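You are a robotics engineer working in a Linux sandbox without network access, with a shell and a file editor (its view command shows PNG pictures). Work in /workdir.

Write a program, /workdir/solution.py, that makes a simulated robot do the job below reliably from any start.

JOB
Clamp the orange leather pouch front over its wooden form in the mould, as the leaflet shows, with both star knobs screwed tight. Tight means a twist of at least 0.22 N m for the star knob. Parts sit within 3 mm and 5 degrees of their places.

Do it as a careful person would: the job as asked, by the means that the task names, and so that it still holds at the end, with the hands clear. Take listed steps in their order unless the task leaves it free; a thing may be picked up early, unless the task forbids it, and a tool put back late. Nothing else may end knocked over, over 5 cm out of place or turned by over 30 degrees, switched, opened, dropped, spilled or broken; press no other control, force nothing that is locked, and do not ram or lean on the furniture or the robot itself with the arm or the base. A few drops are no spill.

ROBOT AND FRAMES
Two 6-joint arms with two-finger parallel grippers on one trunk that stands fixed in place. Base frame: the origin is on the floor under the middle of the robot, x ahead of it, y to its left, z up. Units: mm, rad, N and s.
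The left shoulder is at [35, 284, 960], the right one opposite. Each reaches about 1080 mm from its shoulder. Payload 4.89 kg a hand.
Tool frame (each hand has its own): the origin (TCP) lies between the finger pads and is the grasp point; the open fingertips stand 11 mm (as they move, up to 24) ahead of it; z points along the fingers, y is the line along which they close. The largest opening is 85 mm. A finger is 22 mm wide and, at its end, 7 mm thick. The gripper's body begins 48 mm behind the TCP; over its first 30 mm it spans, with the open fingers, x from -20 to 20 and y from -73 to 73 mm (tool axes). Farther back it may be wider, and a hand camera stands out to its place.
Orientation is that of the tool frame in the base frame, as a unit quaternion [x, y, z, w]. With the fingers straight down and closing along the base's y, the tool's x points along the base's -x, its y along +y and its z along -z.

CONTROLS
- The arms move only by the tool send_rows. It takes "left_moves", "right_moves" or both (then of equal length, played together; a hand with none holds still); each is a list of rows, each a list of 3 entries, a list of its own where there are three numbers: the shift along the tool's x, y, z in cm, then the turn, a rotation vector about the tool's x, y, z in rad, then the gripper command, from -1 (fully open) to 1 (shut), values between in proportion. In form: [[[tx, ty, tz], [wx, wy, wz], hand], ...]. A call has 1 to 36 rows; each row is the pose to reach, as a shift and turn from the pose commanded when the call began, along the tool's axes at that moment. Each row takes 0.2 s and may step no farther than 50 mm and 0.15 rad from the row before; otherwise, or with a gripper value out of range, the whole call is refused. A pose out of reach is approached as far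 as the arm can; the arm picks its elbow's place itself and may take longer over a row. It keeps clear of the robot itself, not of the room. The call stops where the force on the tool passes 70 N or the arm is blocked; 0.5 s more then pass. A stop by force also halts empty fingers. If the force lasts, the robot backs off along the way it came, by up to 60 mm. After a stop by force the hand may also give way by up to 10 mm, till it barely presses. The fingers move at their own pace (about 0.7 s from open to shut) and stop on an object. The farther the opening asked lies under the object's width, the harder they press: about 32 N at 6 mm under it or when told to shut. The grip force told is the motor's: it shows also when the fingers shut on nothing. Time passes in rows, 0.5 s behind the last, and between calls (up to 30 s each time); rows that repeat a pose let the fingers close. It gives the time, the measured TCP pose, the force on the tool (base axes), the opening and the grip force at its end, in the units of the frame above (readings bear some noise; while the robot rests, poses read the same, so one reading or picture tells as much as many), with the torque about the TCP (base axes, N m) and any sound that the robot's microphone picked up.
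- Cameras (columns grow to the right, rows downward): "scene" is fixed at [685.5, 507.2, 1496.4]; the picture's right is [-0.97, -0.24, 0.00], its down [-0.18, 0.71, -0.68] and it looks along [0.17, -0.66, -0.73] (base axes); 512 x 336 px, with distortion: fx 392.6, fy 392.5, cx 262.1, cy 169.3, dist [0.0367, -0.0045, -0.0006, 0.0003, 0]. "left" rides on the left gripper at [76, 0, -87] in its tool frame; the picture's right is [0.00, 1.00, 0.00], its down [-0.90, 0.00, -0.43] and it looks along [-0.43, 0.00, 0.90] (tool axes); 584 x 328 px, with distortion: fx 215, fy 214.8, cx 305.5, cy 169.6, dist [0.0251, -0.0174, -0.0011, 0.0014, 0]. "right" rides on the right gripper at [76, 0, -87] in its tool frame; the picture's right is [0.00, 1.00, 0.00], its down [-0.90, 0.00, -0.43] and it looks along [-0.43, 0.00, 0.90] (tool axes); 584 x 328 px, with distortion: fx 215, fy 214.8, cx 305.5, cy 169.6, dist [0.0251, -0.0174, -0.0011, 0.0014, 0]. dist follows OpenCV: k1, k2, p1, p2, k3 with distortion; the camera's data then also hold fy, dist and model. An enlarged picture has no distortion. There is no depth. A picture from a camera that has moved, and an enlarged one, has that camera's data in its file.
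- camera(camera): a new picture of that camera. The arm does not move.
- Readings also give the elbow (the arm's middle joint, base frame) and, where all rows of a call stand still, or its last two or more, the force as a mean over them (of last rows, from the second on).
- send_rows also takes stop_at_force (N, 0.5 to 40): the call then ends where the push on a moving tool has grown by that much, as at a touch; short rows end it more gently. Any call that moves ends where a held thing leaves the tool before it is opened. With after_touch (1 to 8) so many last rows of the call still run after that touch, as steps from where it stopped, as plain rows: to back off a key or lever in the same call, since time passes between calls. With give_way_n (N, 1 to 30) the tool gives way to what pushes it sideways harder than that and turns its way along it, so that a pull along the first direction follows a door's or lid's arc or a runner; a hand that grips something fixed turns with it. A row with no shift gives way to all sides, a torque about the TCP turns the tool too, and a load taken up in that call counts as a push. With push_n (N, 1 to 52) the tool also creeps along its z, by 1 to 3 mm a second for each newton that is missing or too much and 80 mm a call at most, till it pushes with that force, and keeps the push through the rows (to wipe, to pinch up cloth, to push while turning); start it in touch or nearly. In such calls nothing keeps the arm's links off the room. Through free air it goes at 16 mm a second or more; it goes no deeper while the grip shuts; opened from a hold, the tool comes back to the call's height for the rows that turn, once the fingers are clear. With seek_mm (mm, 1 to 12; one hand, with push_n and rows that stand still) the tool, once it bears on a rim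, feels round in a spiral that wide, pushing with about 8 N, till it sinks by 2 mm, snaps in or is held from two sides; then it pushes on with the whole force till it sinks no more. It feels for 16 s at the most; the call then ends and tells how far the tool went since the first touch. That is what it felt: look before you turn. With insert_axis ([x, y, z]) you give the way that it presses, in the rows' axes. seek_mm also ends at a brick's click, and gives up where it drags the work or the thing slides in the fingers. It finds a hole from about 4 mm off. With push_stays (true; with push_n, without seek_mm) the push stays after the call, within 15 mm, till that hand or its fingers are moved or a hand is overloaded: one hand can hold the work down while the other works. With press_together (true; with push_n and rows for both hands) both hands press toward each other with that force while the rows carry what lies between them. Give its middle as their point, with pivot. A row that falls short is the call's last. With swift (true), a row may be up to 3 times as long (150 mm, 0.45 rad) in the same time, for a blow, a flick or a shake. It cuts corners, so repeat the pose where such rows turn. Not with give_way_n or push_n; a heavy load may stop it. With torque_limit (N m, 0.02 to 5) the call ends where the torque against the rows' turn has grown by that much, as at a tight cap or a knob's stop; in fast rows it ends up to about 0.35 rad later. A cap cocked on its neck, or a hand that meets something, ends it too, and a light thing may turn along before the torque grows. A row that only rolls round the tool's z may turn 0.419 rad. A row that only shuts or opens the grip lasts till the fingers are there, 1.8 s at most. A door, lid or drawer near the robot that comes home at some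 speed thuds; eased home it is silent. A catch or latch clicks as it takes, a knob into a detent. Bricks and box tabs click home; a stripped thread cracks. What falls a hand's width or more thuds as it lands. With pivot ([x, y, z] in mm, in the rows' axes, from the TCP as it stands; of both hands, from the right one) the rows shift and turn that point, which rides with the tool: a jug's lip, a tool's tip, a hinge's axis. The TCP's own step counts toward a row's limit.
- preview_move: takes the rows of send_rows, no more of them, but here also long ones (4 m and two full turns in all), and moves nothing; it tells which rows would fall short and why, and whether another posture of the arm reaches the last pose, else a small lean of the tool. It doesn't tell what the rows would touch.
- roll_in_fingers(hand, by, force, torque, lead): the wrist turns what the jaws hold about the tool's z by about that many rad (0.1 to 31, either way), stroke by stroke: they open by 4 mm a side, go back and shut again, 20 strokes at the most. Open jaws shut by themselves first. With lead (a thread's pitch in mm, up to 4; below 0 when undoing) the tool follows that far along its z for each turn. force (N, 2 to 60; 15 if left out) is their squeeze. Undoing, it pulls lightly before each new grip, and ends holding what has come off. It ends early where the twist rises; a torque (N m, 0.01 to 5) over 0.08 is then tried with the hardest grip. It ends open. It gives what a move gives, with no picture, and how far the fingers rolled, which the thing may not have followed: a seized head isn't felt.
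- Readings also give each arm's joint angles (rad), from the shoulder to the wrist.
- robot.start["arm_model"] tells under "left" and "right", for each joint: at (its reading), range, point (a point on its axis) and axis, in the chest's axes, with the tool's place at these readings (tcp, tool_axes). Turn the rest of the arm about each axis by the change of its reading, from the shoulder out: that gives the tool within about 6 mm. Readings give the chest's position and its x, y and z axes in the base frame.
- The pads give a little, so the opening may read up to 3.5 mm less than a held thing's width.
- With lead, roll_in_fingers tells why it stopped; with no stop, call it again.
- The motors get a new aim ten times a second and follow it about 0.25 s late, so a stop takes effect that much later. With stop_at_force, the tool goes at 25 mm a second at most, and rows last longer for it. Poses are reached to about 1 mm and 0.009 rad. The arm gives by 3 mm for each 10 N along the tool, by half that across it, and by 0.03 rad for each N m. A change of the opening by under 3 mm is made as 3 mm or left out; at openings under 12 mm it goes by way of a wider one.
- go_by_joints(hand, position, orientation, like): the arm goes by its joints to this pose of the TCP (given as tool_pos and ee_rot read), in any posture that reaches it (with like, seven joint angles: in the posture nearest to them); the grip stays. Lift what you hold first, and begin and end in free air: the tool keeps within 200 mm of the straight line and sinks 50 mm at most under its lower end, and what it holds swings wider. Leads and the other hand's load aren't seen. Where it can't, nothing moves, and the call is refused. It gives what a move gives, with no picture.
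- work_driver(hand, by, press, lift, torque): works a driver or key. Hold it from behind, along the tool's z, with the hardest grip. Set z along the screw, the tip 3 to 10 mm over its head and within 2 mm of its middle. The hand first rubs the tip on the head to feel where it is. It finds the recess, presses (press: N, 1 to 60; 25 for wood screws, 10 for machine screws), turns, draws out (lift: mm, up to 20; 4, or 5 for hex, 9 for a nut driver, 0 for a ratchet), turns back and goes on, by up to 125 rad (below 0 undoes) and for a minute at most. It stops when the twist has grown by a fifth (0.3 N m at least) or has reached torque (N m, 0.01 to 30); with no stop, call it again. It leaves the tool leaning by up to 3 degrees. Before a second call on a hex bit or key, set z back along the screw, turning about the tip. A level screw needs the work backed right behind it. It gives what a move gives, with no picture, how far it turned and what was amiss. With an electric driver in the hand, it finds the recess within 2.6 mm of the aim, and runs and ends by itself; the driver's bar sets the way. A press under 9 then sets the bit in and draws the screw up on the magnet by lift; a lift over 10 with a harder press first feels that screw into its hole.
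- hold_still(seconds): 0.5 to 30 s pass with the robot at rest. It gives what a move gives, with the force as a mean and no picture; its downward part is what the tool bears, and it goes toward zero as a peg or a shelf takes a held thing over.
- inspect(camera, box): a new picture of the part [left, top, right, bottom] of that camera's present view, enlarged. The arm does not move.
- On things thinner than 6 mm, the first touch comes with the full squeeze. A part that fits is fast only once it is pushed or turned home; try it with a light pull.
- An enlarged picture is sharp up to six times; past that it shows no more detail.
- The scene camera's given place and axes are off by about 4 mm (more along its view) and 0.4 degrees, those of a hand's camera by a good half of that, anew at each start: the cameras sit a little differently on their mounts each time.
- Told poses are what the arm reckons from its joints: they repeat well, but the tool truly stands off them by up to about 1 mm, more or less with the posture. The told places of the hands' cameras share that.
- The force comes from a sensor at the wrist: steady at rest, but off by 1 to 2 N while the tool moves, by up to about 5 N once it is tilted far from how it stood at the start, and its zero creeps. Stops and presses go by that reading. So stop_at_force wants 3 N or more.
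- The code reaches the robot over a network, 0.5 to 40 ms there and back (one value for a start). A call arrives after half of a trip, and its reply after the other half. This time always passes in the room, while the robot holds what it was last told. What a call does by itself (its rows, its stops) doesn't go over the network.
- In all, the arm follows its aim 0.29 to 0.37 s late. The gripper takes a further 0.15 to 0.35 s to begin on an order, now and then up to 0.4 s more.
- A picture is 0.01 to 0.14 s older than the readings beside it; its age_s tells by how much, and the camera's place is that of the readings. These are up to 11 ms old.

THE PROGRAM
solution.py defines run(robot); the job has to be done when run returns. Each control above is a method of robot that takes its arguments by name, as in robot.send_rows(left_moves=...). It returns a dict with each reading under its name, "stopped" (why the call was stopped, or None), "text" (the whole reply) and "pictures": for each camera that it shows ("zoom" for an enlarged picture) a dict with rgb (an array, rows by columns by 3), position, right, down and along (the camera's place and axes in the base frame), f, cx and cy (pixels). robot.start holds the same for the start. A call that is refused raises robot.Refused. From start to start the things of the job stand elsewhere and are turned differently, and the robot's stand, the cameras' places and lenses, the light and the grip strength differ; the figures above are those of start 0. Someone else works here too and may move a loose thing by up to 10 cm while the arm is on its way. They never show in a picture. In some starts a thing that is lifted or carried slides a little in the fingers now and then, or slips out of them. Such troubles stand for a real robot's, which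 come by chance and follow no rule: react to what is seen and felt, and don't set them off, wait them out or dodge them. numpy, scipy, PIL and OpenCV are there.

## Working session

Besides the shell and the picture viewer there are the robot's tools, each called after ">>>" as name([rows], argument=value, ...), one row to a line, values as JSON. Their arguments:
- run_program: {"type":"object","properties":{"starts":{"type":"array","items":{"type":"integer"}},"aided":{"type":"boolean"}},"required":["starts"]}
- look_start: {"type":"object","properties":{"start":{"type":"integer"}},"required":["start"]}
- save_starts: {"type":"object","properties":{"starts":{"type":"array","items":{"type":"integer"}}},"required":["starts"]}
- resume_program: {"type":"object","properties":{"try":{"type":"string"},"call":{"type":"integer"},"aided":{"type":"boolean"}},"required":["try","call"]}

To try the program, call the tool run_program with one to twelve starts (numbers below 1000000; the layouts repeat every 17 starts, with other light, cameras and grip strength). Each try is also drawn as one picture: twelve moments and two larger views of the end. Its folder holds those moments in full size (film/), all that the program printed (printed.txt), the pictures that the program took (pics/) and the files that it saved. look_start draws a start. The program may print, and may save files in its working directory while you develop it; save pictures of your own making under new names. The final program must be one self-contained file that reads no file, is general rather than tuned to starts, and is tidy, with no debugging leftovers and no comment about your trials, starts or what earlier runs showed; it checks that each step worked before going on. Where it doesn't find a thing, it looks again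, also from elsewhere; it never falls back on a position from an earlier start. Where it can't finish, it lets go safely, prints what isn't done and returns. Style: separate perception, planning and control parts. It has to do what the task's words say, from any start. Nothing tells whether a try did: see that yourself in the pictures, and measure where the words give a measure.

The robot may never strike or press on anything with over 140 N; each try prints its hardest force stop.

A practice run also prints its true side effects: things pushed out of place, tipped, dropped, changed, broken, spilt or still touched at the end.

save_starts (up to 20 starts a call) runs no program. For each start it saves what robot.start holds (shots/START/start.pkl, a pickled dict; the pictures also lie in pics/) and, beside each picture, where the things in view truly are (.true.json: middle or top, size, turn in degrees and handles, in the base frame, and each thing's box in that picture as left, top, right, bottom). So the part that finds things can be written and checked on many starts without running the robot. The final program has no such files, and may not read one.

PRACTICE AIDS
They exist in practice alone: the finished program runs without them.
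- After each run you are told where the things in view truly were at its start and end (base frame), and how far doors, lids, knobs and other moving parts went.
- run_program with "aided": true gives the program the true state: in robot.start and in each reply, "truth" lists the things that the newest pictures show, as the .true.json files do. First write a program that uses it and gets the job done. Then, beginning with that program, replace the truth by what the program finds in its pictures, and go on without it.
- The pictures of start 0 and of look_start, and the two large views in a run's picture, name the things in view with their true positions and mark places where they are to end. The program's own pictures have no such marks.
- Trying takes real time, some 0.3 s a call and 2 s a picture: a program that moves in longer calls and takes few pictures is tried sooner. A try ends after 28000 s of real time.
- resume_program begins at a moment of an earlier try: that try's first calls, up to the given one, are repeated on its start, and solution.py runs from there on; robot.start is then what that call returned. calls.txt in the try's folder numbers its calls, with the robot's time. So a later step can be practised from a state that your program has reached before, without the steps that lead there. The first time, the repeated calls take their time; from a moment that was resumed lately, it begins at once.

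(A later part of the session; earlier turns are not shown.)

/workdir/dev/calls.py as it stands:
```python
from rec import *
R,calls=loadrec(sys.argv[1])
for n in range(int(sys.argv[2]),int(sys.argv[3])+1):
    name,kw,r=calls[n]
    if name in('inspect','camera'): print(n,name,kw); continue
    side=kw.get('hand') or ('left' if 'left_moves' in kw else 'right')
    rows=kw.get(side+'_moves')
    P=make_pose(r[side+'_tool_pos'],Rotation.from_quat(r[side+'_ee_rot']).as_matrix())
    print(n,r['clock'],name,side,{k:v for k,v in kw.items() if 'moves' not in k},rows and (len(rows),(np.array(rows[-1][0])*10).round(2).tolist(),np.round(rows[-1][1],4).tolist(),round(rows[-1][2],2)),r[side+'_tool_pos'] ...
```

View /workdir/start0/pics/000_scene.png

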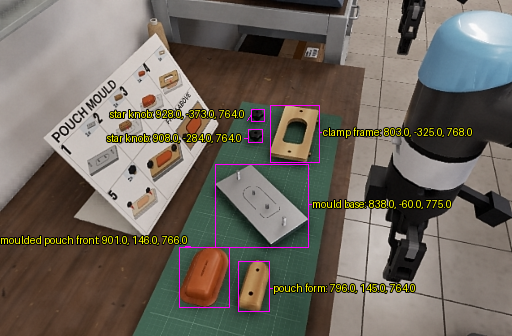

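>>> run_program(starts=[0,1])

```text
start 0: the program ran to its end; ended at 698 s after 227 calls; force stops 0; side effects: none; picture: runs/012_start0/film.png
truly, at the start (base frame, mm): mould base middle [838.0, -60.0, 775.0], turned -38.0 degrees; pouch form middle [796.0, 145.0, 764.0], turned -90.0 degrees; moulded pouch front middle [901.0, 146.0, 766.0], turned -90.0 degrees; clamp frame middle [803.0, -325.0, 768.0], turned -90.0 degrees; star knob middle [908.0, -284.0, 764.0], turned -90.0 degrees; star knob middle [928.0, -373.0, 764.0], turned -151.0 degrees
truly, at the end (base frame, mm): mould base middle [837.0, -61.0, 775.0], turned -38.0 degrees; pouch form middle [837.0, -62.0, 782.0], turned -39.0 degrees; moulded pouch front middle [838.0, -62.0, 784.0], turned -38.0 degrees; clamp frame middle [838.0, -62.0, 779.0], turned -38.0 degrees; star knob middle [768.0, -7.0, 797.0], turned -121.0 degrees; star knob middle [906.0, -116.0, 797.0], turned -128.0 degrees
7 752.0 yaw -37.9 tilt 0.0) -> (768.1 -6.7 752.0 yaw -37.9 tilt 0.0)
[194  446.6]   held star knob tool-in-part [ 0.9 -0.  33.2] change [-0.   0.1  0.1] rot [ 0.2 -0.1  0.3]
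[196  450.0]    ~ send_rows right [769.1, -6.7, 826.6] F [-0.1, 0.2, 1.8] T [-0.03, -0.02, 0.01] gap 36.8 ['stopped in row 7 (right hand): TOUCH']
[196  450.0]   felt True: part in base frame (-88.8 -0.3 41.3 yaw 29.9 tilt 0.2) F [-0.1  0.2  1.8]
[198  451.4]   knob (768.6 -6.7 793.0 yaw -8.3 tilt 0.1) in tool [ 1.  -0.1 33.5]
[200  521.2]    ~ roll_in_fingers right [768.5, -6.1, 826.5] F [-0.4, 0.5, 0.5] T [-0.07, -0.06, 0.0] gap 54.8 ['fingers rolled: 17.802', 'strokes: 7']
[201  521.2]   knob (768.3 -6.0 789.9 yaw -7.4 tilt 0.2) in tool [ 0.1 -0.4 36.5]
[202  590.0]    ~ roll_in_fingers right [768.7, -6.5, 824.0] F [-0.4, 0.4, 0.2] T [-0.05, -0.06, 0.0] gap 54.8 ['fingers rolled: 15.708', 'strokes: 6']
[203  590.0]   knob (768.2 -5.9 786.7 yaw -9.2 tilt 0.2) in tool [ 0.1 -0.7 37.1]
[204  628.6]    ~ roll_in_fingers right [768.3, -6.4, 823.3] F [-0.3, 1.0, 0.4] T [-0.13, -0.05, 0.0] gap 54.8 ['fingers rolled: 4.939', 'strokes: 4', 'stopped: the twist at the wrist rose to the torque asked for']
[205  628.6]   knob (768.0 -6.6 785.7 yaw -1.2 tilt 0.1) in tool [ 0.6  0.4 37.6]
[208  632.6]   mould True (837.7 -61.5 752.0 yaw -37.9 tilt 0.0)
[209  632.6]   lying star knob guess (906.5 -115.8 786.9 yaw -18.2 tilt 0.0) -> (906.0 -115.6 786.9 yaw -18.1 tilt 0.0)
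[213  638.4]   knob (906.0 -115.8 786.4 yaw -18.2 tilt 0.1) in tool [-0.4 -0.2 36.1]
[214  669.1]    ~ roll_in_fingers right [906.2, -116.6, 822.3] F [-0.3, 1.2, 0.4] T [-0.15, -0.06, 0.0] gap 55.2 ['fingers rolled: 3.316', 'strokes: 4', 'stopped: the twist at the wrist rose to the torque asked for']
[215  669.1]   knob (905.7 -116.6 785.6 yaw -8.3 tilt 0.2) in tool [ 0.3 -0.1 36.4]
[218  673.1]   mould True (837.7 -61.3 752.0 yaw -38.4 tilt 0.0)
[219  673.1]   lying star knob guess (767.6 -6.7 785.7 yaw -1.6 tilt 0.0) -> (768.2 -6.3 785.7 yaw -1.4 tilt 0.0)
[223  679.0]   knob (767.9 -6.6 785.7 yaw -1.5 tilt 0.1) in tool [-0.2  0.2 36.3]
[224  692.3]    ~ roll_in_fingers right [768.1, -7.0, 821.8] F [-0.5, 0.6, 1.2] T [-0.09, -0.09, 0.01] gap 54.8 ['fingers rolled: 0.0', 'strokes: 2', 'stopped: the twist at the wrist rose to the torque asked for']
[225  692.3]   knob (767.7 -6.9 785.8 yaw -1.2 tilt 0.2) in tool [ 0.2  0.  36. ]
Done: the pouch front is clamped over its form and both star knobs are tight.
[227  697.9] END cpu 10.7

start 1: the program ran to its end; ended at 582 s after 180 calls; force stops 0; side effects: none; picture: runs/012_start1/film.png
truly, at the start (base frame, mm): mould base middle [828.0, -192.0, 775.0], turned -96.0 degrees; pouch form middle [691.0, 92.0, 764.0], turned -90.0 degrees; moulded pouch front middle [796.0, 92.0, 766.0], turned -90.0 degrees; clamp frame middle [696.0, -378.0, 768.0], turned -90.0 degrees; star knob middle [801.0, -338.0, 764.0], turned -90.0 degrees; star knob middle [805.0, -403.0, 764.0], turned -122.0 degrees; pouch mould board middle [731.0, -128.0, 751.0], turned -90.0 degrees
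truly, at the end (base frame, mm): mould base middle [827.0, -193.0, 775.0], turned -97.0 degrees; pouch form middle [826.0, -193.0, 782.0], turned -97.0 degrees; moulded pouch front middle [826.0, -193.0, 784.0], turned -97.0 degrees; clamp frame middle [827.0, -194.0, 779.0], turned -97.0 degrees; star knob middle [837.0, -105.0, 797.0], turned -66.0 degrees; star knob middle [816.0, -280.0, 797.0], turned 137.0 degrees
 -104.0 751.8 yaw -95.9 tilt 0.0)
[145  348.2]   held star knob tool-in-part [ 0.8  1.  33.7] change [ 0.1  0.1 -0.1] rot [-0.  -0.2  0.1]
[147  351.5]    ~ send_rows right [838.4, -103.0, 827.1] F [-0.6, 0.6, -0.1] T [-0.04, -0.1, -0.01] gap 36.9 ['stopped in row 7 (right hand): TOUCH']
[147  351.5]   felt True: part in base frame (-88.3 0.5 41.6 yaw 90.2 tilt 0.2) F [-0.6  0.6 -0.1]
[149  352.9]   knob (837.9 -104.3 793.0 yaw -5.9 tilt 0.1) in tool [ 1.6 -0.  33.8]
[151  421.3]    ~ roll_in_fingers right [838.2, -103.2, 827.0] F [-0.9, 0.5, -0.8] T [-0.1, -0.11, -0.02] gap 54.7 ['fingers rolled: 19.024', 'strokes: 7']
[152  421.3]   knob (838.3 -103.5 789.8 yaw -15.8 tilt 0.1) in tool [-0.3 -0.3 37.1]
[153  498.9]    ~ roll_in_fingers right [837.7, -103.9, 825.0] F [-0.5, 0.5, -0.3] T [-0.09, -0.08, -0.02] gap 55.1 ['fingers rolled: 14.486', 'strokes: 7']
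[154  498.9]   knob (837.7 -103.5 786.4 yaw 15.1 tilt 0.1) in tool [ 0.6 -0.1 38.3]
[156  529.9]    ~ roll_in_fingers right [837.5, -103.6, 822.1] F [-0.3, 1.1, -0.1] T [-0.18, -0.04, -0.02] gap 54.7 ['fingers rolled: 3.124', 'strokes: 3', 'stopped: the twist at the wrist rose to the torque asked for']
[157  529.9]   knob (837.0 -103.5 785.9 yaw 0.7 tilt 0.1) in tool [ 0.4 -0.1 36.1]
[160  533.7]   mould True (827.5 -193.3 751.8 yaw -96.3 tilt 0.0)
[161  533.7]   lying star knob guess (816.6 -279.7 786.1 yaw 76.4 tilt 0.0) -> (817.2 -278.7 786.1 yaw 77.4 tilt 0.0)
[165  540.0]   knob (817.3 -278.5 785.8 yaw 77.2 tilt 0.1) in tool [ 0.5 -0.2 36.6]
[166  553.1]    ~ roll_in_fingers right [817.2, -279.2, 823.0] F [-0.2, 1.1, -0.6] T [-0.18, -0.03, -0.02] gap 55.1 ['fingers rolled: 0.105', 'strokes: 2', 'stopped: the twist at the wrist rose to the torque asked for']
[167  553.1]   knob (816.1 -278.7 785.6 yaw 77.2 tilt 0.1) in tool [ 1.3 -0.  37.1]
[171  558.1]   mould True (827.2 -192.0 751.8 yaw -96.7 tilt 0.0)
[172  558.1]   lying star knob guess (837.6 -103.9 786.0 yaw -0.2 tilt 0.0) -> (837.2 -103.9 786.1 yaw 0.5 tilt 0.0)
[176  564.2]   knob (837.2 -103.8 785.8 yaw 0.5 tilt 0.1) in tool [-0.4  0.2 36.4]
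[177  576.9]    ~ roll_in_fingers right [836.5, -103.5, 822.5] F [-0.7, 1.3, -0.3] T [-0.21, -0.09, -0.02] gap 54.7 ['fingers rolled: 0.0', 'strokes: 2', 'stopped: the twist at the wrist rose to the torque asked for']
[178  576.9]   knob (836.6 -103.8 785.9 yaw -6.1 tilt 0.1) in tool [-0.4  0.  36.3]
Done: the pouch front is clamped over its form and both star knobs are tight.
[180  582.1] END cpu 6.7
```

```bash
cd /workdir; ls -la runs/012_start0 runs/012_start1 | head -40; stat -c '%y %n' runs/012_start*/printed.txt runs/012_start*/film.png; grep -v "^\[.*  held\|lying" runs/012_start0/printed.txt | cut -c1-220 | head -90
```

```text
runs/012_start0:
total 22884
drwxr-xr-x  4 agent agent     4096 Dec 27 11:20 .
drwxr-xr-x 16 agent agent     4096 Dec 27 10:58 ..
-rw-r--r--  1 agent agent     4677 Jan  1  1970 calls.txt
drwxr-xr-x  2 agent agent     4096 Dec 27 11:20 film
-rw-r--r--  1 agent agent  1563522 Jan  1  1970 film.png
drwxr-xr-x  2 agent agent     4096 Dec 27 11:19 pics
-rw-r--r--  1 agent agent    12531 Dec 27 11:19 printed.txt
-rw-r--r--  1 agent agent 21753026 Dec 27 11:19 rec.pkl
-rw-r--r--  1 agent agent    69948 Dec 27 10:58 solution.py

runs/012_start1:
total 20004
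drwxr-xr-x  4 agent agent     4096 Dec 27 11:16 .
drwxr-xr-x 16 agent agent     4096 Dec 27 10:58 ..
-rw-r--r--  1 agent agent     3680 Jan  1  1970 calls.txt
drwxr-xr-x  2 agent agent     4096 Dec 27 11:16 film
-rw-r--r--  1 agent agent  1567303 Jan  1  1970 film.png
drwxr-xr-x  2 agent agent     4096 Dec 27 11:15 pics
-rw-r--r--  1 agent agent     9903 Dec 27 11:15 printed.txt
-rw-r--r--  1 agent agent 18806335 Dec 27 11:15 rec.pkl
-rw-r--r--  1 agent agent    69948 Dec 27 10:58 solution.py
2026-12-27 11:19:29.493398325 +0000 runs/012_start0/printed.txt
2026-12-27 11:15:37.429408746 +0000 runs/012_start1/printed.txt
1970-01-01 00:00:00.000000000 +0000 runs/012_start0/film.png
1970-01-01 00:00:00.000000000 +0000 runs/012_start1/film.png
[  3    2.8]   mount [ 77.2   0.2 -88.2]
[  6    5.8]   mount [ 77.    1.5 -90.3]
[  8    5.8]   mat height 763.4
[  9    5.8]   mould True (839.6 -58.7 750.5 yaw -37.8 tilt 0.0)
[ 14    5.8] PLAN form left into_mould=True cost 0.95 grasp [-15.   0.  28.] lean 0.00 goal (839.6 -58.7 768.5 yaw -37.8 tilt 0.0)
[ 17   14.1]   mould True (838.1 -59.5 752.3 yaw -37.8 tilt 0.0)
[ 22   23.3]    ~ send_rows left [796.3, 160.6, 789.5] F [1.8, 0.2, 1.5] T [-0.02, 0.15, 0.01] gap 59.2 ['stopped in row 11 (left hand): TOUCH']
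Trying again: the fingers met something on the way down to the form.
[ 23   25.4] PLAN form left into_mould=True cost 0.95 grasp [-15.   0.  28.] lean 0.00 goal (838.1 -59.5 770.3 yaw -37.8 tilt 0.0)
[ 25   28.1]   mould True (838.2 -59.6 752.2 yaw -37.8 tilt 0.0)
Trying again: the form is no longer where it was.
[ 29   30.8] PLAN form right into_mould=True cost 0.42 grasp [-0.  0. 28.] lean 0.00 goal (838.2 -59.6 770.2 yaw -37.8 tilt 0.0)
[ 32   39.6]   mould True (837.9 -59.8 751.9 yaw -37.9 tilt 0.0)
[ 40   53.2]    ~ send_rows right [738.5, 165.8, 843.0] F [-0.6, -0.4, 0.0] T [0.06, -0.09, -0.01] gap 0.0 ['stopped in row 6 (right hand): the held thing left the tool']
Trying again: the part slipped out of the fingers.
[ 49   66.4]   mould True (839.8 -58.8 750.6 yaw -37.8 tilt 0.0)
[ 54   66.4] PLAN form right into_mould=True cost 0.42 grasp [-0.  0. 28.] lean 0.00 goal (837.9 -59.8 769.9 yaw -37.9 tilt 0.0)
[ 57   74.0]   mould True (837.8 -59.7 751.9 yaw -37.9 tilt 0.0)
[ 71   96.8]    ~ send_rows right [837.3, -60.2, 808.9] F [4.2, 2.0, -2.7] T [-0.02, -0.11, 0.06] gap 44.4 ['stopped in row 11 (right hand): TOUCH']
[ 71   96.8]   felt True: part in base frame (-0.2 -0.7 28.9 yaw -0.0 tilt 0.2) F [ 4.2  2.  -2.7]
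[ 72  115.5]    ~ send_rows right [836.6, -61.6, 798.8] F [9.3, 8.4, 6.1] T [-0.01, -0.17, 0.3] gap 44.4 ['the right tool went since the first touch: [-0.6, -1.3, -0.2]']
[ 72  115.5]   felt seek: part in base frame (0.1 -2.3 18.8 yaw -0.9 tilt 0.1) F [9.3 8.4 6.1]
[ 77  122.7] PLAN pouch front left into_mould=True cost 0.95 grasp [-18.   0.  27.] lean 0.00 goal (837.8 -59.7 769.9 yaw -37.9 tilt 0.0)
[ 80  130.7]   mould True (837.6 -60.9 752.2 yaw -38.0 tilt 0.0)
[ 88  144.1]    ~ send_rows left [899.9, 163.5, 842.5] F [-0.3, 0.3, -0.4] T [-0.03, -0.05, -0.01] gap 41.6 ['stopped in row 6 (left hand): the held thing left the tool']
Trying again: the part slipped out of the fingers.
[ 97  156.7]   mould True (838.8 -60.5 750.4 yaw -38.0 tilt 0.0)
[101  156.7] PLAN pouch front left into_mould=True cost 0.95 grasp [-18.   0.  27.] lean 0.00 goal (837.6 -60.9 770.2 yaw -38.0 tilt 0.0)
[104  164.1]   mould True (837.4 -61.0 752.1 yaw -38.0 tilt 0.0)
[118  187.1]    ~ send_rows left [823.6, -50.0, 804.1] F [-0.2, 0.4, -0.3] T [-0.03, -0.01, 0.01] gap 51.6 ['stopped in row 13 (left hand): TOUCH']
[118  187.1]   felt True: part in base frame (-1.2 -1.1 22.5 yaw -0.1 tilt 0.3) F [-0.2  0.4 -0.3]
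[119  204.3]    ~ send_rows left [824.6, -51.1, 803.5] F [-11.2, 6.8, 9.1] T [0.08, -0.09, 0.01] gap 51.6 ['the left tool went since the first touch: [0.9, -0.9, -0.4]']
[119  204.3]   felt seek: part in base frame (0.4 -1.3 21.9 yaw -0.1 tilt 0.3) F [-11.2   6.8   9.1]
[124  212.0]    ~ send_rows left [824.8, -50.5, 803.8] F [0.1, 0.3, 1.2] T [0.11, 0.05, 0.01] gap 51.6 ['stopped in row 13 (left hand): TOUCH']
[124  212.0]   felt True: part in base frame (1.0 -0.1 19.2 yaw -0.4 tilt 0.2) F [0.1 0.3 1.2]
[129  218.3] PLAN clamp frame right into_mould=True cost 0.24 grasp [-0. 39. 26.] lean 0.00 goal (837.4 -61.0 773.1 yaw -38.0 tilt 0.0)
[132  226.5]   mould True (837.4 -61.1 752.0 yaw -38.0 tilt 0.0)
[146  246.9]   felt False: part in base frame (0.3 -0.5 42.3 yaw -0.1 tilt 0.1) F [-0.5  0.9 -1. ]
[151  253.2] PLAN star knob right into_mould=True cost 0.09 grasp [-0.  0. 36.] lean 0.00 goal (906.7 -115.3 784.0 yaw -8.0 tilt 0.0)
[153  255.5]   mould True (838.0 -61.3 752.0 yaw -37.9 tilt 0.0)
[165  273.3]   stud (907.4 -115.4 752.0 yaw -37.9 tilt 0.0) -> (906.4 -115.7 752.0 yaw -37.9 tilt 0.0)
[169  278.4]    ~ send_rows right [907.0, -115.8, 827.2] F [0.7, 0.1, 1.2] T [0.02, 0.05, 0.0] gap 36.8 ['stopped in row 7 (right hand): TOUCH']
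[169  278.4]   felt True: part in base frame (87.2 -1.0 41.4 yaw 29.9 tilt 0.2) F [0.7 0.1 1.2]
[171  279.9]   knob (906.4 -115.8 792.9 yaw -8.0 tilt 0.0) in tool [ 1.4 -0.2 33.7]
[173  350.6]    ~ roll_in_fingers right [906.5, -116.0, 826.6] F [0.0, 0.6, 0.1] T [-0.07, 0.0, -0.01] gap 54.8 ['fingers rolled: 17.977', 'strokes: 7']
[174  350.6]   knob (906.5 -114.8 789.7 yaw -17.2 tilt 0.2) in tool [ 0.6  0.1 36.4]
[175  418.0]    ~ roll_in_fingers right [905.6, -115.8, 824.4] F [-0.1, 0.2, 1.0] T [-0.02, -0.03, 0.0] gap 54.8 ['fingers rolled: 15.708', 'strokes: 6']
[176  418.0]   knob (906.5 -114.8 786.6 yaw -18.3 tilt 0.2) in tool [ 1.1  0.3 37.5]
[177  419.6] PLAN star knob right into_mould=True cost 0.04 grasp [-0.  0. 36.] lean 0.00 goal (768.6 -7.2 784.0 yaw -7.9 tilt 0.0)
[180  426.2]   mould True (838.4 -60.9 752.0 yaw -37.9 tilt 0.0)
[192  444.9]   stud (769.0 -6.7 752.0 yaw -37.9 tilt 0.0) -> (768.1 -6.7 752.0 yaw -37.9 tilt 0.0)
[196  450.0]    ~ send_rows right [769.1, -6.7, 826.6] F [-0.1, 0.2, 1.8] T [-0.03, -0.02, 0.01] gap 36.8 ['stopped in row 7 (right hand): TOUCH']
[196  450.0]   felt True: part in base frame (-88.8 -0.3 41.3 yaw 29.9 tilt 0.2) F [-0.1  0.2  1.8]
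[198  451.4]   knob (768.6 -6.7 793.0 yaw -8.3 tilt 0.1) in tool [ 1.  -0.1 33.5]
[200  521.2]    ~ roll_in_fingers right [768.5, -6.1, 826.5] F [-0.4, 0.5, 0.5] T [-0.07, -0.06, 0.0] gap 54.8 ['fingers rolled: 17.802', 'strokes: 7']
[201  521.2]   knob (768.3 -6.0 789.9 yaw -7.4 tilt 0.2) in tool [ 0.1 -0.4 36.5]
[202  590.0]    ~ roll_in_fingers right [768.7, -6.5, 824.0] F [-0.4, 0.4, 0.2] T [-0.05, -0.06, 0.0] gap 54.8 ['fingers rolled: 15.708', 'strokes: 6']
[203  590.0]   knob (768.2 -5.9 786.7 yaw -9.2 tilt 0.2) in tool [ 0.1 -0.7 37.1]
[204  628.6]    ~ roll_in_fingers right [768.3, -6.4, 823.3] F [-0.3, 1.0, 0.4] T [-0.13, -0.05, 0.0] gap 54.8 ['fingers rolled: 4.939', 'strokes: 4', 'stopped: the twist at the wrist rose to the torque asked for']
[205  628.6]   knob (768.0 -6.6 785.7 yaw -1.2 tilt 0.1) in tool [ 0.6  0.4 37.6]
[208  632.6]   mould True (837.7 -61.5 752.0 yaw -37.9 tilt 0.0)
[213  638.4]   knob (906.0 -115.8 786.4 yaw -18.2 tilt 0.1) in tool [-0.4 -0.2 36.1]
[214  669.1]    ~ roll_in_fingers right [906.2, -116.6, 822.3] F [-0.3, 1.2, 0.4] T [-0.15, -0.06, 0.0] gap 55.2 ['fingers rolled: 3.316', 'strokes: 4', 'stopped: the twist at the wrist rose to the torque asked for']
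[215  669.1]   knob (905.7 -116.6 785.6 yaw -8.3 tilt 0.2) in tool [ 0.3 -0.1 36.4]
[218  673.1]   mould True (837.7 -61.3 752.0 yaw -38.4 tilt 0.0)
[223  679.0]   knob (767.9 -6.6 785.7 yaw -1.5 tilt 0.1) in tool [-0.2  0.2 36.3]
[224  692.3]    ~ roll_in_fingers right [768.1, -7.0, 821.8] F [-0.5, 0.6, 1.2] T [-0.09, -0.09, 0.01] gap 54.8 ['fingers rolled: 0.0', 'strokes: 2', 'stopped: the twist at the wrist rose to the torque asked for']
[225  692.3]   knob (767.7 -6.9 785.8 yaw -1.2 tilt 0.2) in tool [ 0.2  0.  36. ]
Done: the pouch front is clamped over its form and both star knobs are tight.
[227  697.9] END cpu 10.7
```

View /workdir/runs/012_start0/film.png

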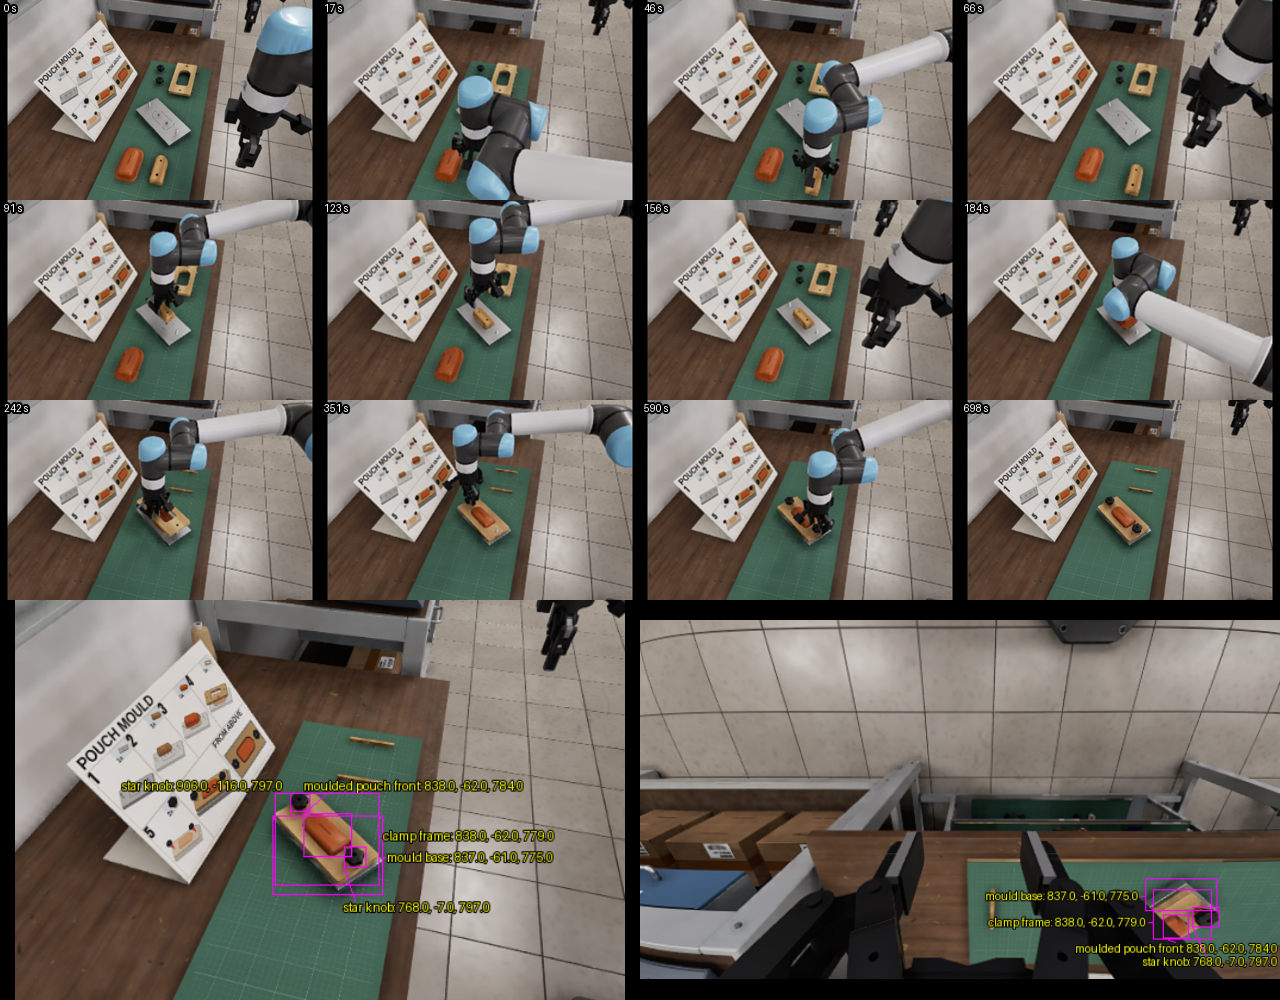

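```bash
cd /workdir/dev && sed -n 1,200p ../runs/012_start0/printed.txt | cut -c1-200 | sed -n 8,32p; python3 calls.py 012_start0 18 30 | cut -c1-260; python3 rec.py 012_start0 18 26 27 28
```

```text
[ 13    5.8]   lying star knob guess (926.8 -375.5 750.5 yaw 0.0 tilt 0.0) -> (928.5 -372.5 750.5 yaw -30.4 tilt 0.0)
[ 14    5.8]   lying star knob guess (911.8 -288.0 750.5 yaw 0.0 tilt 0.0) -> (909.0 -283.5 750.5 yaw -28.9 tilt 0.0)
[ 14    5.8] PLAN form left into_mould=True cost 0.95 grasp [-15.   0.  28.] lean 0.00 goal (839.6 -58.7 768.5 yaw -37.8 tilt 0.0)
[ 17   14.1]   mould True (838.1 -59.5 752.3 yaw -37.8 tilt 0.0)
[ 19   16.8]   lying form guess (795.5 147.0 753.9 yaw -89.5 tilt 0.0) -> (795.5 145.2 753.4 yaw -89.6 tilt 0.0)
[ 22   23.3]    ~ send_rows left [796.3, 160.6, 789.5] F [1.8, 0.2, 1.5] T [-0.02, 0.15, 0.01] gap 59.2 ['stopped in row 11 (left hand): TOUCH']
Trying again: the fingers met something on the way down to the form.
[ 23   25.4] PLAN form left into_mould=True cost 0.95 grasp [-15.   0.  28.] lean 0.00 goal (838.1 -59.5 770.3 yaw -37.8 tilt 0.0)
[ 25   28.1]   mould True (838.2 -59.6 752.2 yaw -37.8 tilt 0.0)
[ 27   30.8]   lying form guess (795.5 145.2 753.4 yaw -89.6 tilt 0.0) -> None
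[ 29   30.8]   lying form guess (739.3 169.5 752.2 yaw 90.0 tilt 0.0) -> (737.8 165.5 752.5 yaw -90.2 tilt 0.0)
Trying again: the form is no longer where it was.
[ 29   30.8] PLAN form right into_mould=True cost 0.42 grasp [-0.  0. 28.] lean 0.00 goal (838.2 -59.6 770.2 yaw -37.8 tilt 0.0)
[ 32   39.6]   mould True (837.9 -59.8 751.9 yaw -37.9 tilt 0.0)
[ 34   42.5]   lying form guess (737.8 165.5 752.5 yaw -90.2 tilt 0.0) -> (738.2 165.8 752.9 yaw -90.2 tilt 0.0)
[ 38   49.0]   held form tool-in-part [-0.6  0.  28.3] change [ 0.6  0.3 -0. ] rot [0.1 0.3 0. ]
[ 40   53.2]    ~ send_rows right [738.5, 165.8, 843.0] F [-0.6, -0.4, 0.0] T [0.06, -0.09, -0.01] gap 0.0 ['stopped in row 6 (right hand): the held thing left the tool']
Trying again: the part slipped out of the fingers.
[ 49   66.4]   mould True (839.8 -58.8 750.6 yaw -37.8 tilt 0.0)
[ 50   66.4]   lying clamp frame guess (811.8 -325.5 750.6 yaw 90.0 tilt 0.0) -> (802.6 -323.9 762.3 yaw -89.6 tilt 0.0)
[ 51   66.4]   lying pouch front guess (891.8 154.5 750.6 yaw 95.0 tilt 0.0) -> (901.0 147.8 753.6 yaw -88.9 tilt 0.0)
[ 52   66.4]   lying form guess (736.8 172.0 750.6 yaw 90.0 tilt 0.0) -> (738.2 166.8 753.1 yaw -89.8 tilt 0.0)
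[ 53   66.4]   lying star knob guess (909.3 -285.5 750.6 yaw 0.0 tilt 0.0) -> (908.9 -283.5 750.6 yaw -29.1 tilt 0.0)
[ 54   66.4]   lying star knob guess (929.3 -378.0 750.6 yaw 0.0 tilt 0.0) -> (928.4 -372.5 750.6 yaw 29.5 tilt 0.0)
[ 54   66.4] PLAN form right into_mould=True cost 0.42 grasp [-0.  0. 28.] lean 0.00 goal (837.9 -59.8 769.9 yaw -37.9 tilt 0.0)
18 16.8 send_rows left {} (10, [155.16, 147.32, 18.11], [0.0004, 0.0004, 0.9022], -1.0) [794.8, 162.3, 867.0] [ 0.     -0.0028] yaw 90.49 F [-0.5, -0.1, 0.2] T [0.01, -0.09, 0.01] gap 85.2 q6 -1.398
19 inspect {'camera': 'left', 'box': [260, 98, 357, 233]}
20 18.5 send_rows left {} (2, [0.0, 0.0, 0.0], [0.0, 0.0, 0.0], -0.39) [794.8, 162.3, 867.0] [ 0.     -0.0028] yaw 90.49 F [-0.3, 0.1, 0.5] T [-0.01, -0.06, 0.01] gap 59.2 q6 -1.398
21 20.6 send_rows left {} (7, [-1.82, 0.1, 54.13], [-0.0, 0.0007, 0.0015], -0.39) [795.3, 160.0, 813.3] [ 0.     -0.0028] yaw 90.49 F [0.5, 0.7, 0.5] T [-0.11, 0.07, 0.01] gap 59.2 q6 -1.395
22 23.3 send_rows left {'stop_at_force': 8} (11, [0.07, 0.02, 32.06], [-0.0, 0.0007, 0.0003], -0.39) [796.3, 160.6, 789.5] [-0.0014 -0.0014] yaw 90.49 F [1.8, 0.2, 1.5] T [-0.02, 0.15, 0.01] gap 59.2 q6 -1.396
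23 25.4 send_rows left {} (7, [-0.01, -0.0, -77.76], [0.0, 0.0, 0.0], -0.39) [795.3, 160.3, 867.1] [ 0.     -0.0028] yaw 90.49 F [0.6, 0.2, -0.5] T [-0.01, 0.09, 0.0] gap 59.2 q6 -1.395
24 28.1 send_rows left {} (10, [-210.8, 29.35, -19.86], [-0.0004, 0.0008, -0.9028], -0.39) [825.6, -49.9, 886.1] [-0.0006  0.0044] yaw 142.19 F [0.0, 1.3, -0.1] T [-0.2, 0.01, 0.0] gap 59.2 q6 -0.258
25 inspect {'camera': 'left', 'box': [216, 23, 393, 260]}
26 30.8 send_rows left {} (10, [153.33, 147.33, 20.02], [0.0004, -0.0011, 0.9034], -0.39) [796.1, 160.9, 867.1] [-0.0014  0.0042] yaw 90.32 F [-0.1, 0.4, -0.2] T [-0.06, -0.03, 0.0] gap 59.2 q6 -1.398
27 inspect {'camera': 'left', 'box': [259, 99, 356, 234]}
28 inspect {'camera': 'left', 'box': [0, 0, 584, 328]}
29 inspect {'camera': 'left', 'box': [193, 70, 290, 213]}
30 35.7 send_rows left {} (16, [271.98, -323.78, -152.43], [0.0006, -0.0011, -1.564], -0.39) [470.6, 430.0, 1020.7] [0.002 0.002] yaw 179.77 F [0.7, 0.4, -1.1] T [-0.03, 0.1, 0.0] gap 59.2 q6 -0.36Traceback (most recent call last):
  File "/workdir/dev/rec.py", line 34, in <module>
    show(a[0],ns,cols=1 if k==1 else 2 if k<=6 or col else 3,scale=0.7 if k<=6 else 0.5,colours=col)
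    ~~~~^^^^^^^^^^^^^^^^^^^^^^^^^^^^^^^^^^^^^^^^^^^^^^^^^^^^^^^^^^^^^^^^^^^^^^^^^^^^^^^^^^^^^^^^^^^^
  File "/workdir/dev/rec.py", line 25, in show
    v,things=getview(R,calls,n)
             ~~~~~~~^^^^^^^^^^^
  File "/workdir/dev/rec.py", line 16, in getview
    p=getpic(calls,n); side=calls[n][1]['camera']
  File "/workdir/dev/rec.py", line 8, in getpic
    p=dict(list(calls[n][2]['pictures'].values())[0]); p['rgb']=cv2.imdecode(p['rgb'],1); return p
           ~~~~~~~~~~~~~~~~~~~~~~~~~~~~~~~~~~~~~~^^^
IndexError: list index out of range
```

View /tmp/o.png

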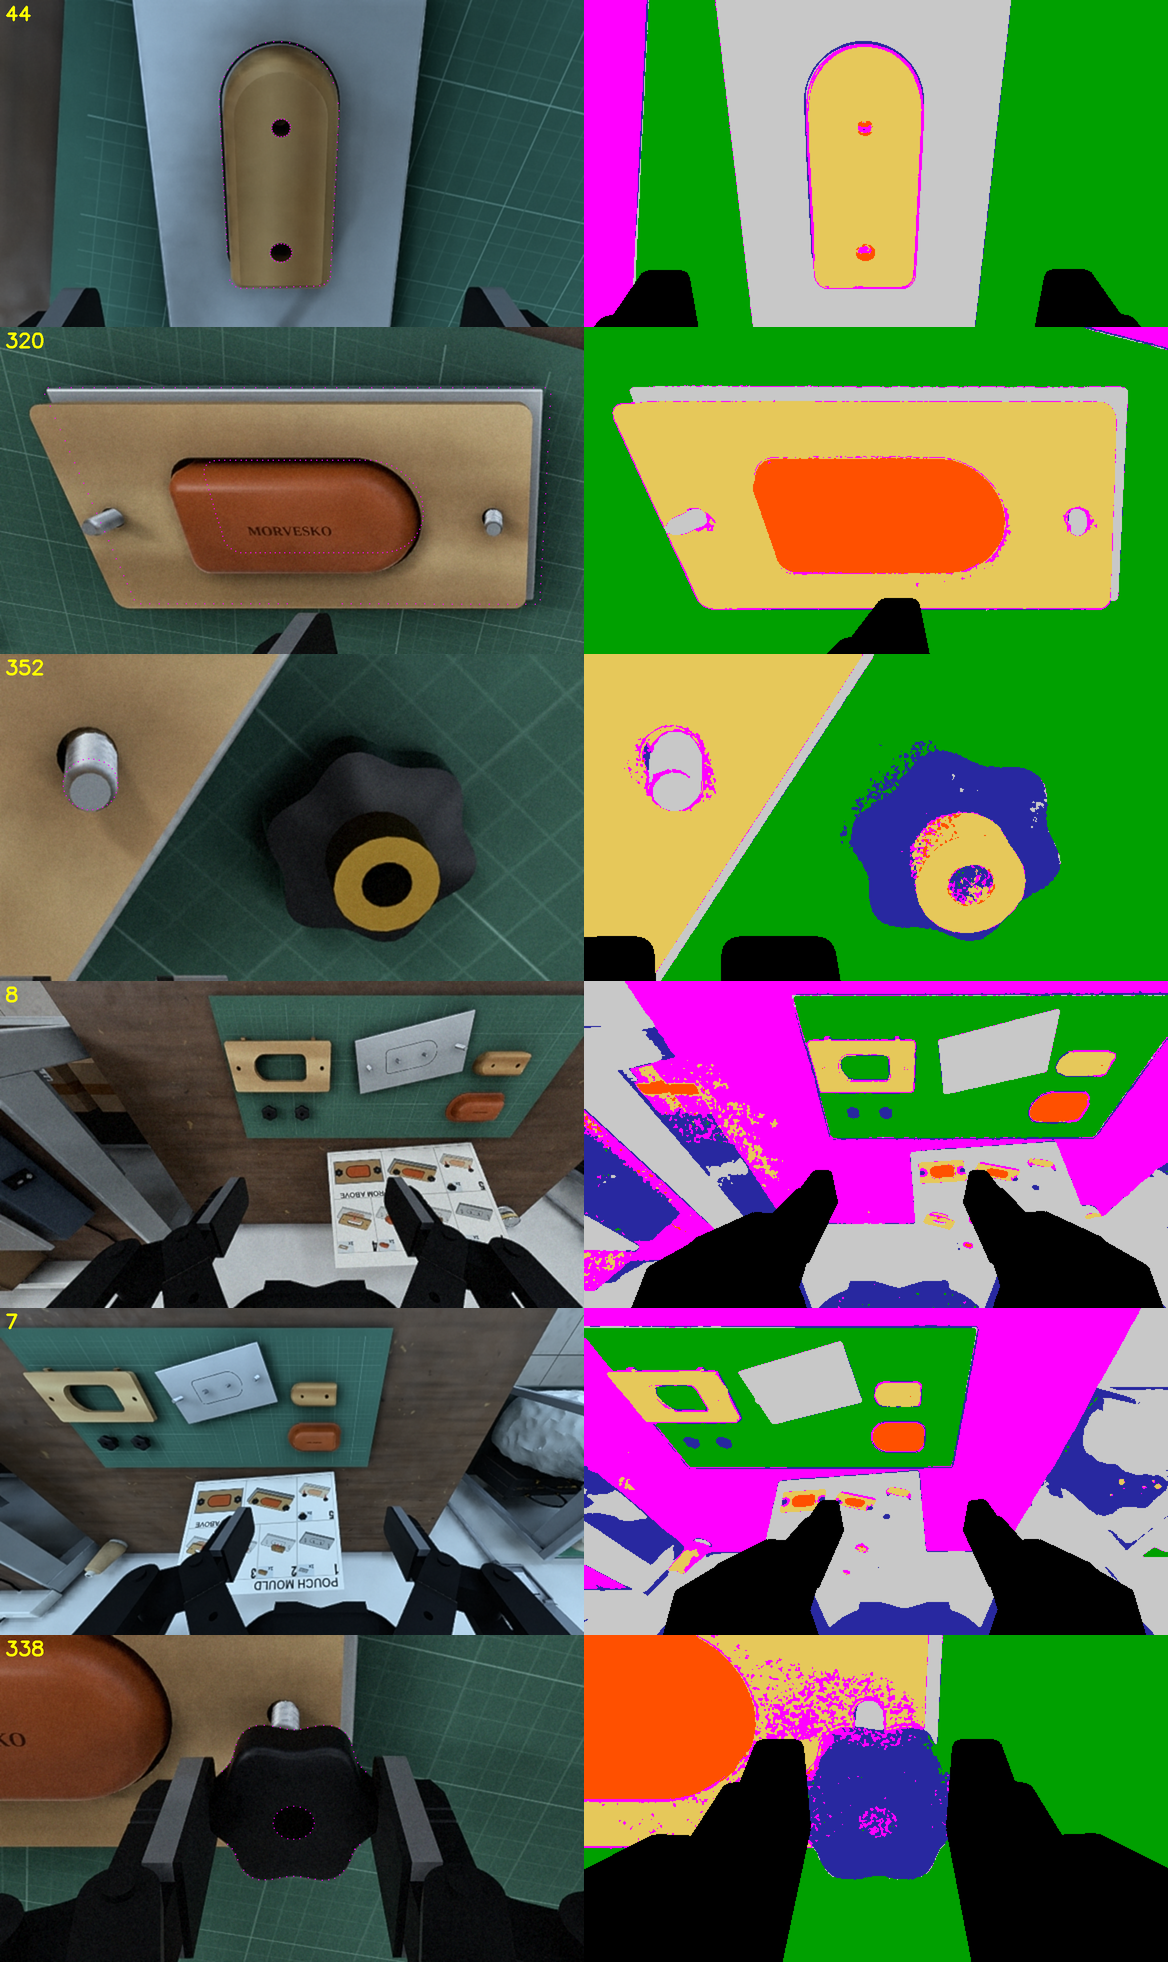

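```bash
cd /workdir/dev && python3 rec.py 012_start0 19 27 28 29; python3 calls.py 012_start0 36 41 | cut -c1-260;  python3 calls.py 012_start0 66 74 | cut -c1-260; python3 calls.py 012_start0 113 126 | cut -c1-260; sed -n 1,200p ../runs/012_start0/printed.txt | cut -c1-200 | sed -n 33,75p | grep "held"
```

```text
36 46.1 send_rows right {} (7, [0.28, 0.49, 54.65], [0.0007, -0.0, 0.0007], -0.39) [738.7, 165.9, 812.7] [ 0.0028 -0.    ] yaw 89.92 F [-0.3, 0.1, 0.2] T [0.0, -0.05, 0.01] gap 59.2 q6 2.135
37 49.0 send_rows right {'stop_at_force': 8} (11, [-0.04, -0.14, 32.04], [0.0007, -0.0, 0.0004], -0.39) [738.5, 165.6, 781.2] [ 0.0028 -0.    ] yaw 89.92 F [-0.1, -0.2, 0.3] T [0.03, -0.02, 0.01] gap 59.2 q6 2.135
38 inspect {'camera': 'right', 'box': [221, 88, 382, 304]}
39 51.4 send_rows right {} (2, [0.0, 0.0, 0.0], [0.0, 0.0, 0.0], 1.0) [738.5, 165.6, 781.3] [ 0.0028 -0.    ] yaw 89.92 F [0.1, -0.2, 0.2] T [0.03, 0.03, 0.01] gap 44.4 q6 2.135
40 53.2 send_rows right {} (6, [0.0, 0.0, -62.02], [0.0, 0.0, 0.0], 1.0) [738.5, 165.8, 843.0] [0. 0.] yaw 89.92 F [-0.6, -0.4, 0.0] T [0.06, -0.09, -0.01] gap 0.0 q6 2.135
41 54.6 send_rows right {} (2, [0.0, 0.0, 0.0], [0.0, 0.0, 0.0], 0.76) [738.5, 165.9, 842.9] [0. 0.] yaw 89.92 F [-0.3, -0.4, -0.2] T [0.06, -0.04, 0.0] gap 10.0 q6 2.135
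66 inspect {'camera': 'right', 'box': [221, 88, 383, 305]}
67 91.2 send_rows right {} (14, [-226.31, 97.1, -0.06], [-0.003, -0.005, -0.9093], 1.0) [836.0, -61.1, 842.2] [ 0.0056 -0.0083] yaw 142.08 F [-0.2, 0.7, -0.1] T [-0.11, -0.02, 0.0] gap 44.4 q6 0.941
68 92.7 send_rows right {} (4, [0.08, 0.08, 4.87], [-0.0009, 0.0009, -0.0005], 1.0) [835.9, -60.9, 837.6] [0.0025 0.0012] yaw 142.08 F [-0.6, 0.3, -0.6] T [-0.03, -0.09, 0.01] gap 44.4 q6 0.937
69 inspect {'camera': 'right', 'box': [221, 88, 383, 304]}
70 94.2 send_rows right {} (4, [0.14, -0.01, 5.74], [-0.0015, 0.0025, 0.0009], 1.0) [835.9, -60.9, 831.6] [0.0025 0.0012] yaw 142.08 F [-0.9, -0.1, 0.0] T [0.02, -0.13, 0.0] gap 44.4 q6 0.937
71 96.8 send_rows right {'stop_at_force': 6} (13, [0.13, -0.07, 37.0], [-0.0, 0.0, 0.0], 1.0) [837.3, -60.2, 808.9] [0.0051 0.0025] yaw 142.19 F [4.2, 2.0, -2.7] T [-0.02, -0.11, 0.06] gap 44.4 q6 0.935
72 115.5 send_rows right {'push_n': 10, 'seek_mm': 4, 'insert_axis': [0.003554986671309494, -0.001913586641909976, 0.9999918500947553]} (4, [0.0, 0.0, 0.0], [0.0, 0.0, 0.0], 1.0) [836.6, -61.6, 798.8] [0.0025 0.0012] yaw 141.35 F [9.3, 8.4, 6.1] T [-0.01, -0.1
73 117.8 send_rows right {} (2, [0.0, 0.0, 0.0], [0.0, 0.0, 0.0], -0.39) [836.7, -61.5, 798.9] [0.0025 0.0012] yaw 141.35 F [-0.4, 0.1, 0.0] T [-0.01, -0.06, -0.01] gap 59.6 q6 0.948
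74 119.7 send_rows right {} (6, [-0.08, 0.17, -68.07], [0.0, 0.0, 0.0], -0.39) [833.7, -64.2, 862.5] [-0.0044 -0.0005] yaw 140.85 F [-0.5, 0.1, -0.3] T [-0.02, -0.07, -0.01] gap 59.6 q6 0.955
113 inspect {'camera': 'left', 'box': [205, 93, 404, 328]}
114 180.9 send_rows left {} (13, [-213.66, -78.14, 0.35], [-0.0043, 0.0051, -0.8966], 1.0) [822.5, -50.2, 842.4] [0.0026 0.0076] yaw 141.72 F [0.5, 0.5, -0.7] T [-0.05, 0.07, 0.01] gap 51.6 q6 -0.264
115 182.4 send_rows left {} (4, [-0.11, -0.15, 5.06], [0.0006, 0.0002, -0.0005], 1.0) [822.6, -50.8, 837.3] [0.0026 0.0076] yaw 141.72 F [-0.6, 0.7, -0.8] T [-0.08, -0.07, 0.01] gap 51.6 q6 -0.264
116 inspect {'camera': 'left', 'box': [205, 92, 404, 328]}
117 183.9 send_rows left {} (4, [-0.75, 1.41, 3.59], [0.0115, 0.0007, -0.0004], 1.0) [824.7, -50.1, 833.5] [-0.0051 -0.0025] yaw 141.72 F [-0.3, 0.7, -0.5] T [-0.1, -0.04, 0.0] gap 51.6 q6 -0.269
118 187.1 send_rows left {'stop_at_force': 6} (13, [-0.15, 0.24, 37.0], [0.0, 0.0, 0.0], 1.0) [823.6, -50.0, 804.1] [-0.0076  0.0026] yaw 141.72 F [-0.2, 0.4, -0.3] T [-0.03, -0.01, 0.01] gap 51.6 q6 -0.267
119 204.3 send_rows left {'push_n': 10, 'seek_mm': 4, 'insert_axis': [-0.003949515168178643, 0.006556648455919288, 0.9999707054163942]} (4, [0.0, 0.0, 0.0], [0.0, 0.0, 0.0], 1.0) [824.6, -51.1, 803.5] [-0.0038  0.0013] yaw 141.72 F [-11.2, 6.8, 9.1] T [0.08, -
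120 206.0 send_rows left {} (5, [0.14, -0.05, -36.08], [0.0, 0.0, 0.0], 1.0) [826.6, -52.3, 834.8] [-0.0025 -0.0012] yaw 141.57 F [-0.4, 0.2, -1.0] T [0.0, -0.06, 0.0] gap 51.6 q6 -0.267
121 207.5 send_rows left {} (4, [1.1, 0.37, 0.0], [0.0053, 0.0002, -0.0024], 1.0) [826.4, -51.2, 834.7] [-0.0114 -0.0024] yaw 141.57 F [0.1, 0.7, -1.0] T [-0.08, 0.0, 0.01] gap 51.6 q6 -0.271
122 inspect {'camera': 'left', 'box': [205, 90, 401, 328]}
123 209.0 send_rows left {} (4, [0.77, -0.74, 2.99], [0.0076, -0.0005, -0.0014], 1.0) [825.7, -51.3, 832.5] [-0.0084 -0.0119] yaw 141.57 F [-0.5, 0.6, -1.3] T [-0.07, -0.06, 0.02] gap 51.6 q6 -0.271
124 212.0 send_rows left {'stop_at_force': 6} (13, [-0.13, 0.52, 37.0], [0.0, -0.0, 0.0], 1.0) [824.8, -50.5, 803.8] [-0.009  -0.0075] yaw 141.57 F [0.1, 0.3, 1.2] T [0.11, 0.05, 0.01] gap 51.6 q6 -0.271
125 213.5 send_rows left {} (2, [0.0, 0.0, 0.0], [0.0, 0.0, 0.0], -0.58) [824.9, -50.9, 803.9] [-0.009  -0.0075] yaw 141.57 F [0.3, 0.6, -0.4] T [-0.06, 0.03, 0.0] gap 67.6 q6 -0.271
126 215.4 send_rows left {} (6, [0.22, -0.89, -63.29], [0.0, 0.0, 0.0], -0.58) [825.1, -50.9, 866.9] [-0.009  -0.0075] yaw 141.57 F [0.7, 0.8, -1.1] T [-0.1, 0.09, -0.01] gap 67.6 q6 -0.271
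[ 63   83.5]   held form tool-in-part [ 0.2  0.2 27.9] change [ 0.4 -0.2 -0.4] rot [ 0.1  0.3 -0.1]
[ 66   87.7]   held form tool-in-part [ 0.2  0.  27.9] change [-0.3 -0.1 -0.2] rot [-0.   0.3 -0.2]
[ 69   92.7]   held form tool-in-part [ 0.1  0.  28.1] change [ 0.2 -0.  -0.3] rot [-0.1 -0.1  0. ]
[ 86  139.9]   held pouch front tool-in-part [-17.7  -0.9  27. ] change [ 0.1  0.6 -0.1] rot [ 0.4  0.2 -0. ]
[ 88  144.1]    ~ send_rows left [899.9, 163.5, 842.5] F [-0.3, 0.3, -0.4] T [-0.03, -0.05, -0.01] gap 41.6 ['stopped in row 6 (left hand): the held thing left the tool']
[110  173.3]   held pouch front tool-in-part [-17.8  -0.4  26.9] change [-0.   1.   0.7] rot [ 0.3  0.1 -0. ]
[113  177.6]   held pouch front tool-in-part [-17.3  -0.2  27.1] change [-0.6  0.1  0.2] rot [-0.3 -0.2  0.1]
[116  182.4]   held pouch front tool-in-part [-16.6   1.3  29.5] change [-0.7 -1.1 -2.4] rot [ 0.7 -0.  -0. ]
[122  207.5]   held pouch front tool-in-part [-17.4   0.5  32.5] change [ 0.8  1.  -3. ] rot [ 0.4  0.  -0.1]
[138  235.7]   held clamp frame tool-in-part [-1.1 38.  25.9] change [ 0.8  0.3 -0.2] rot [0.2 0.2 0. ]
[141  239.1]   held clamp frame tool-in-part [-1.1 38.9 26.2] change [ 1.2 -0.   0. ] rot [-0.3  0.1  0.2]
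[144  243.9]   held clamp frame tool-in-part [-1.3 39.1 28.2] change [ 0.   0.2 -2.6] rot [ 0.8  0.2 -0.1]
```

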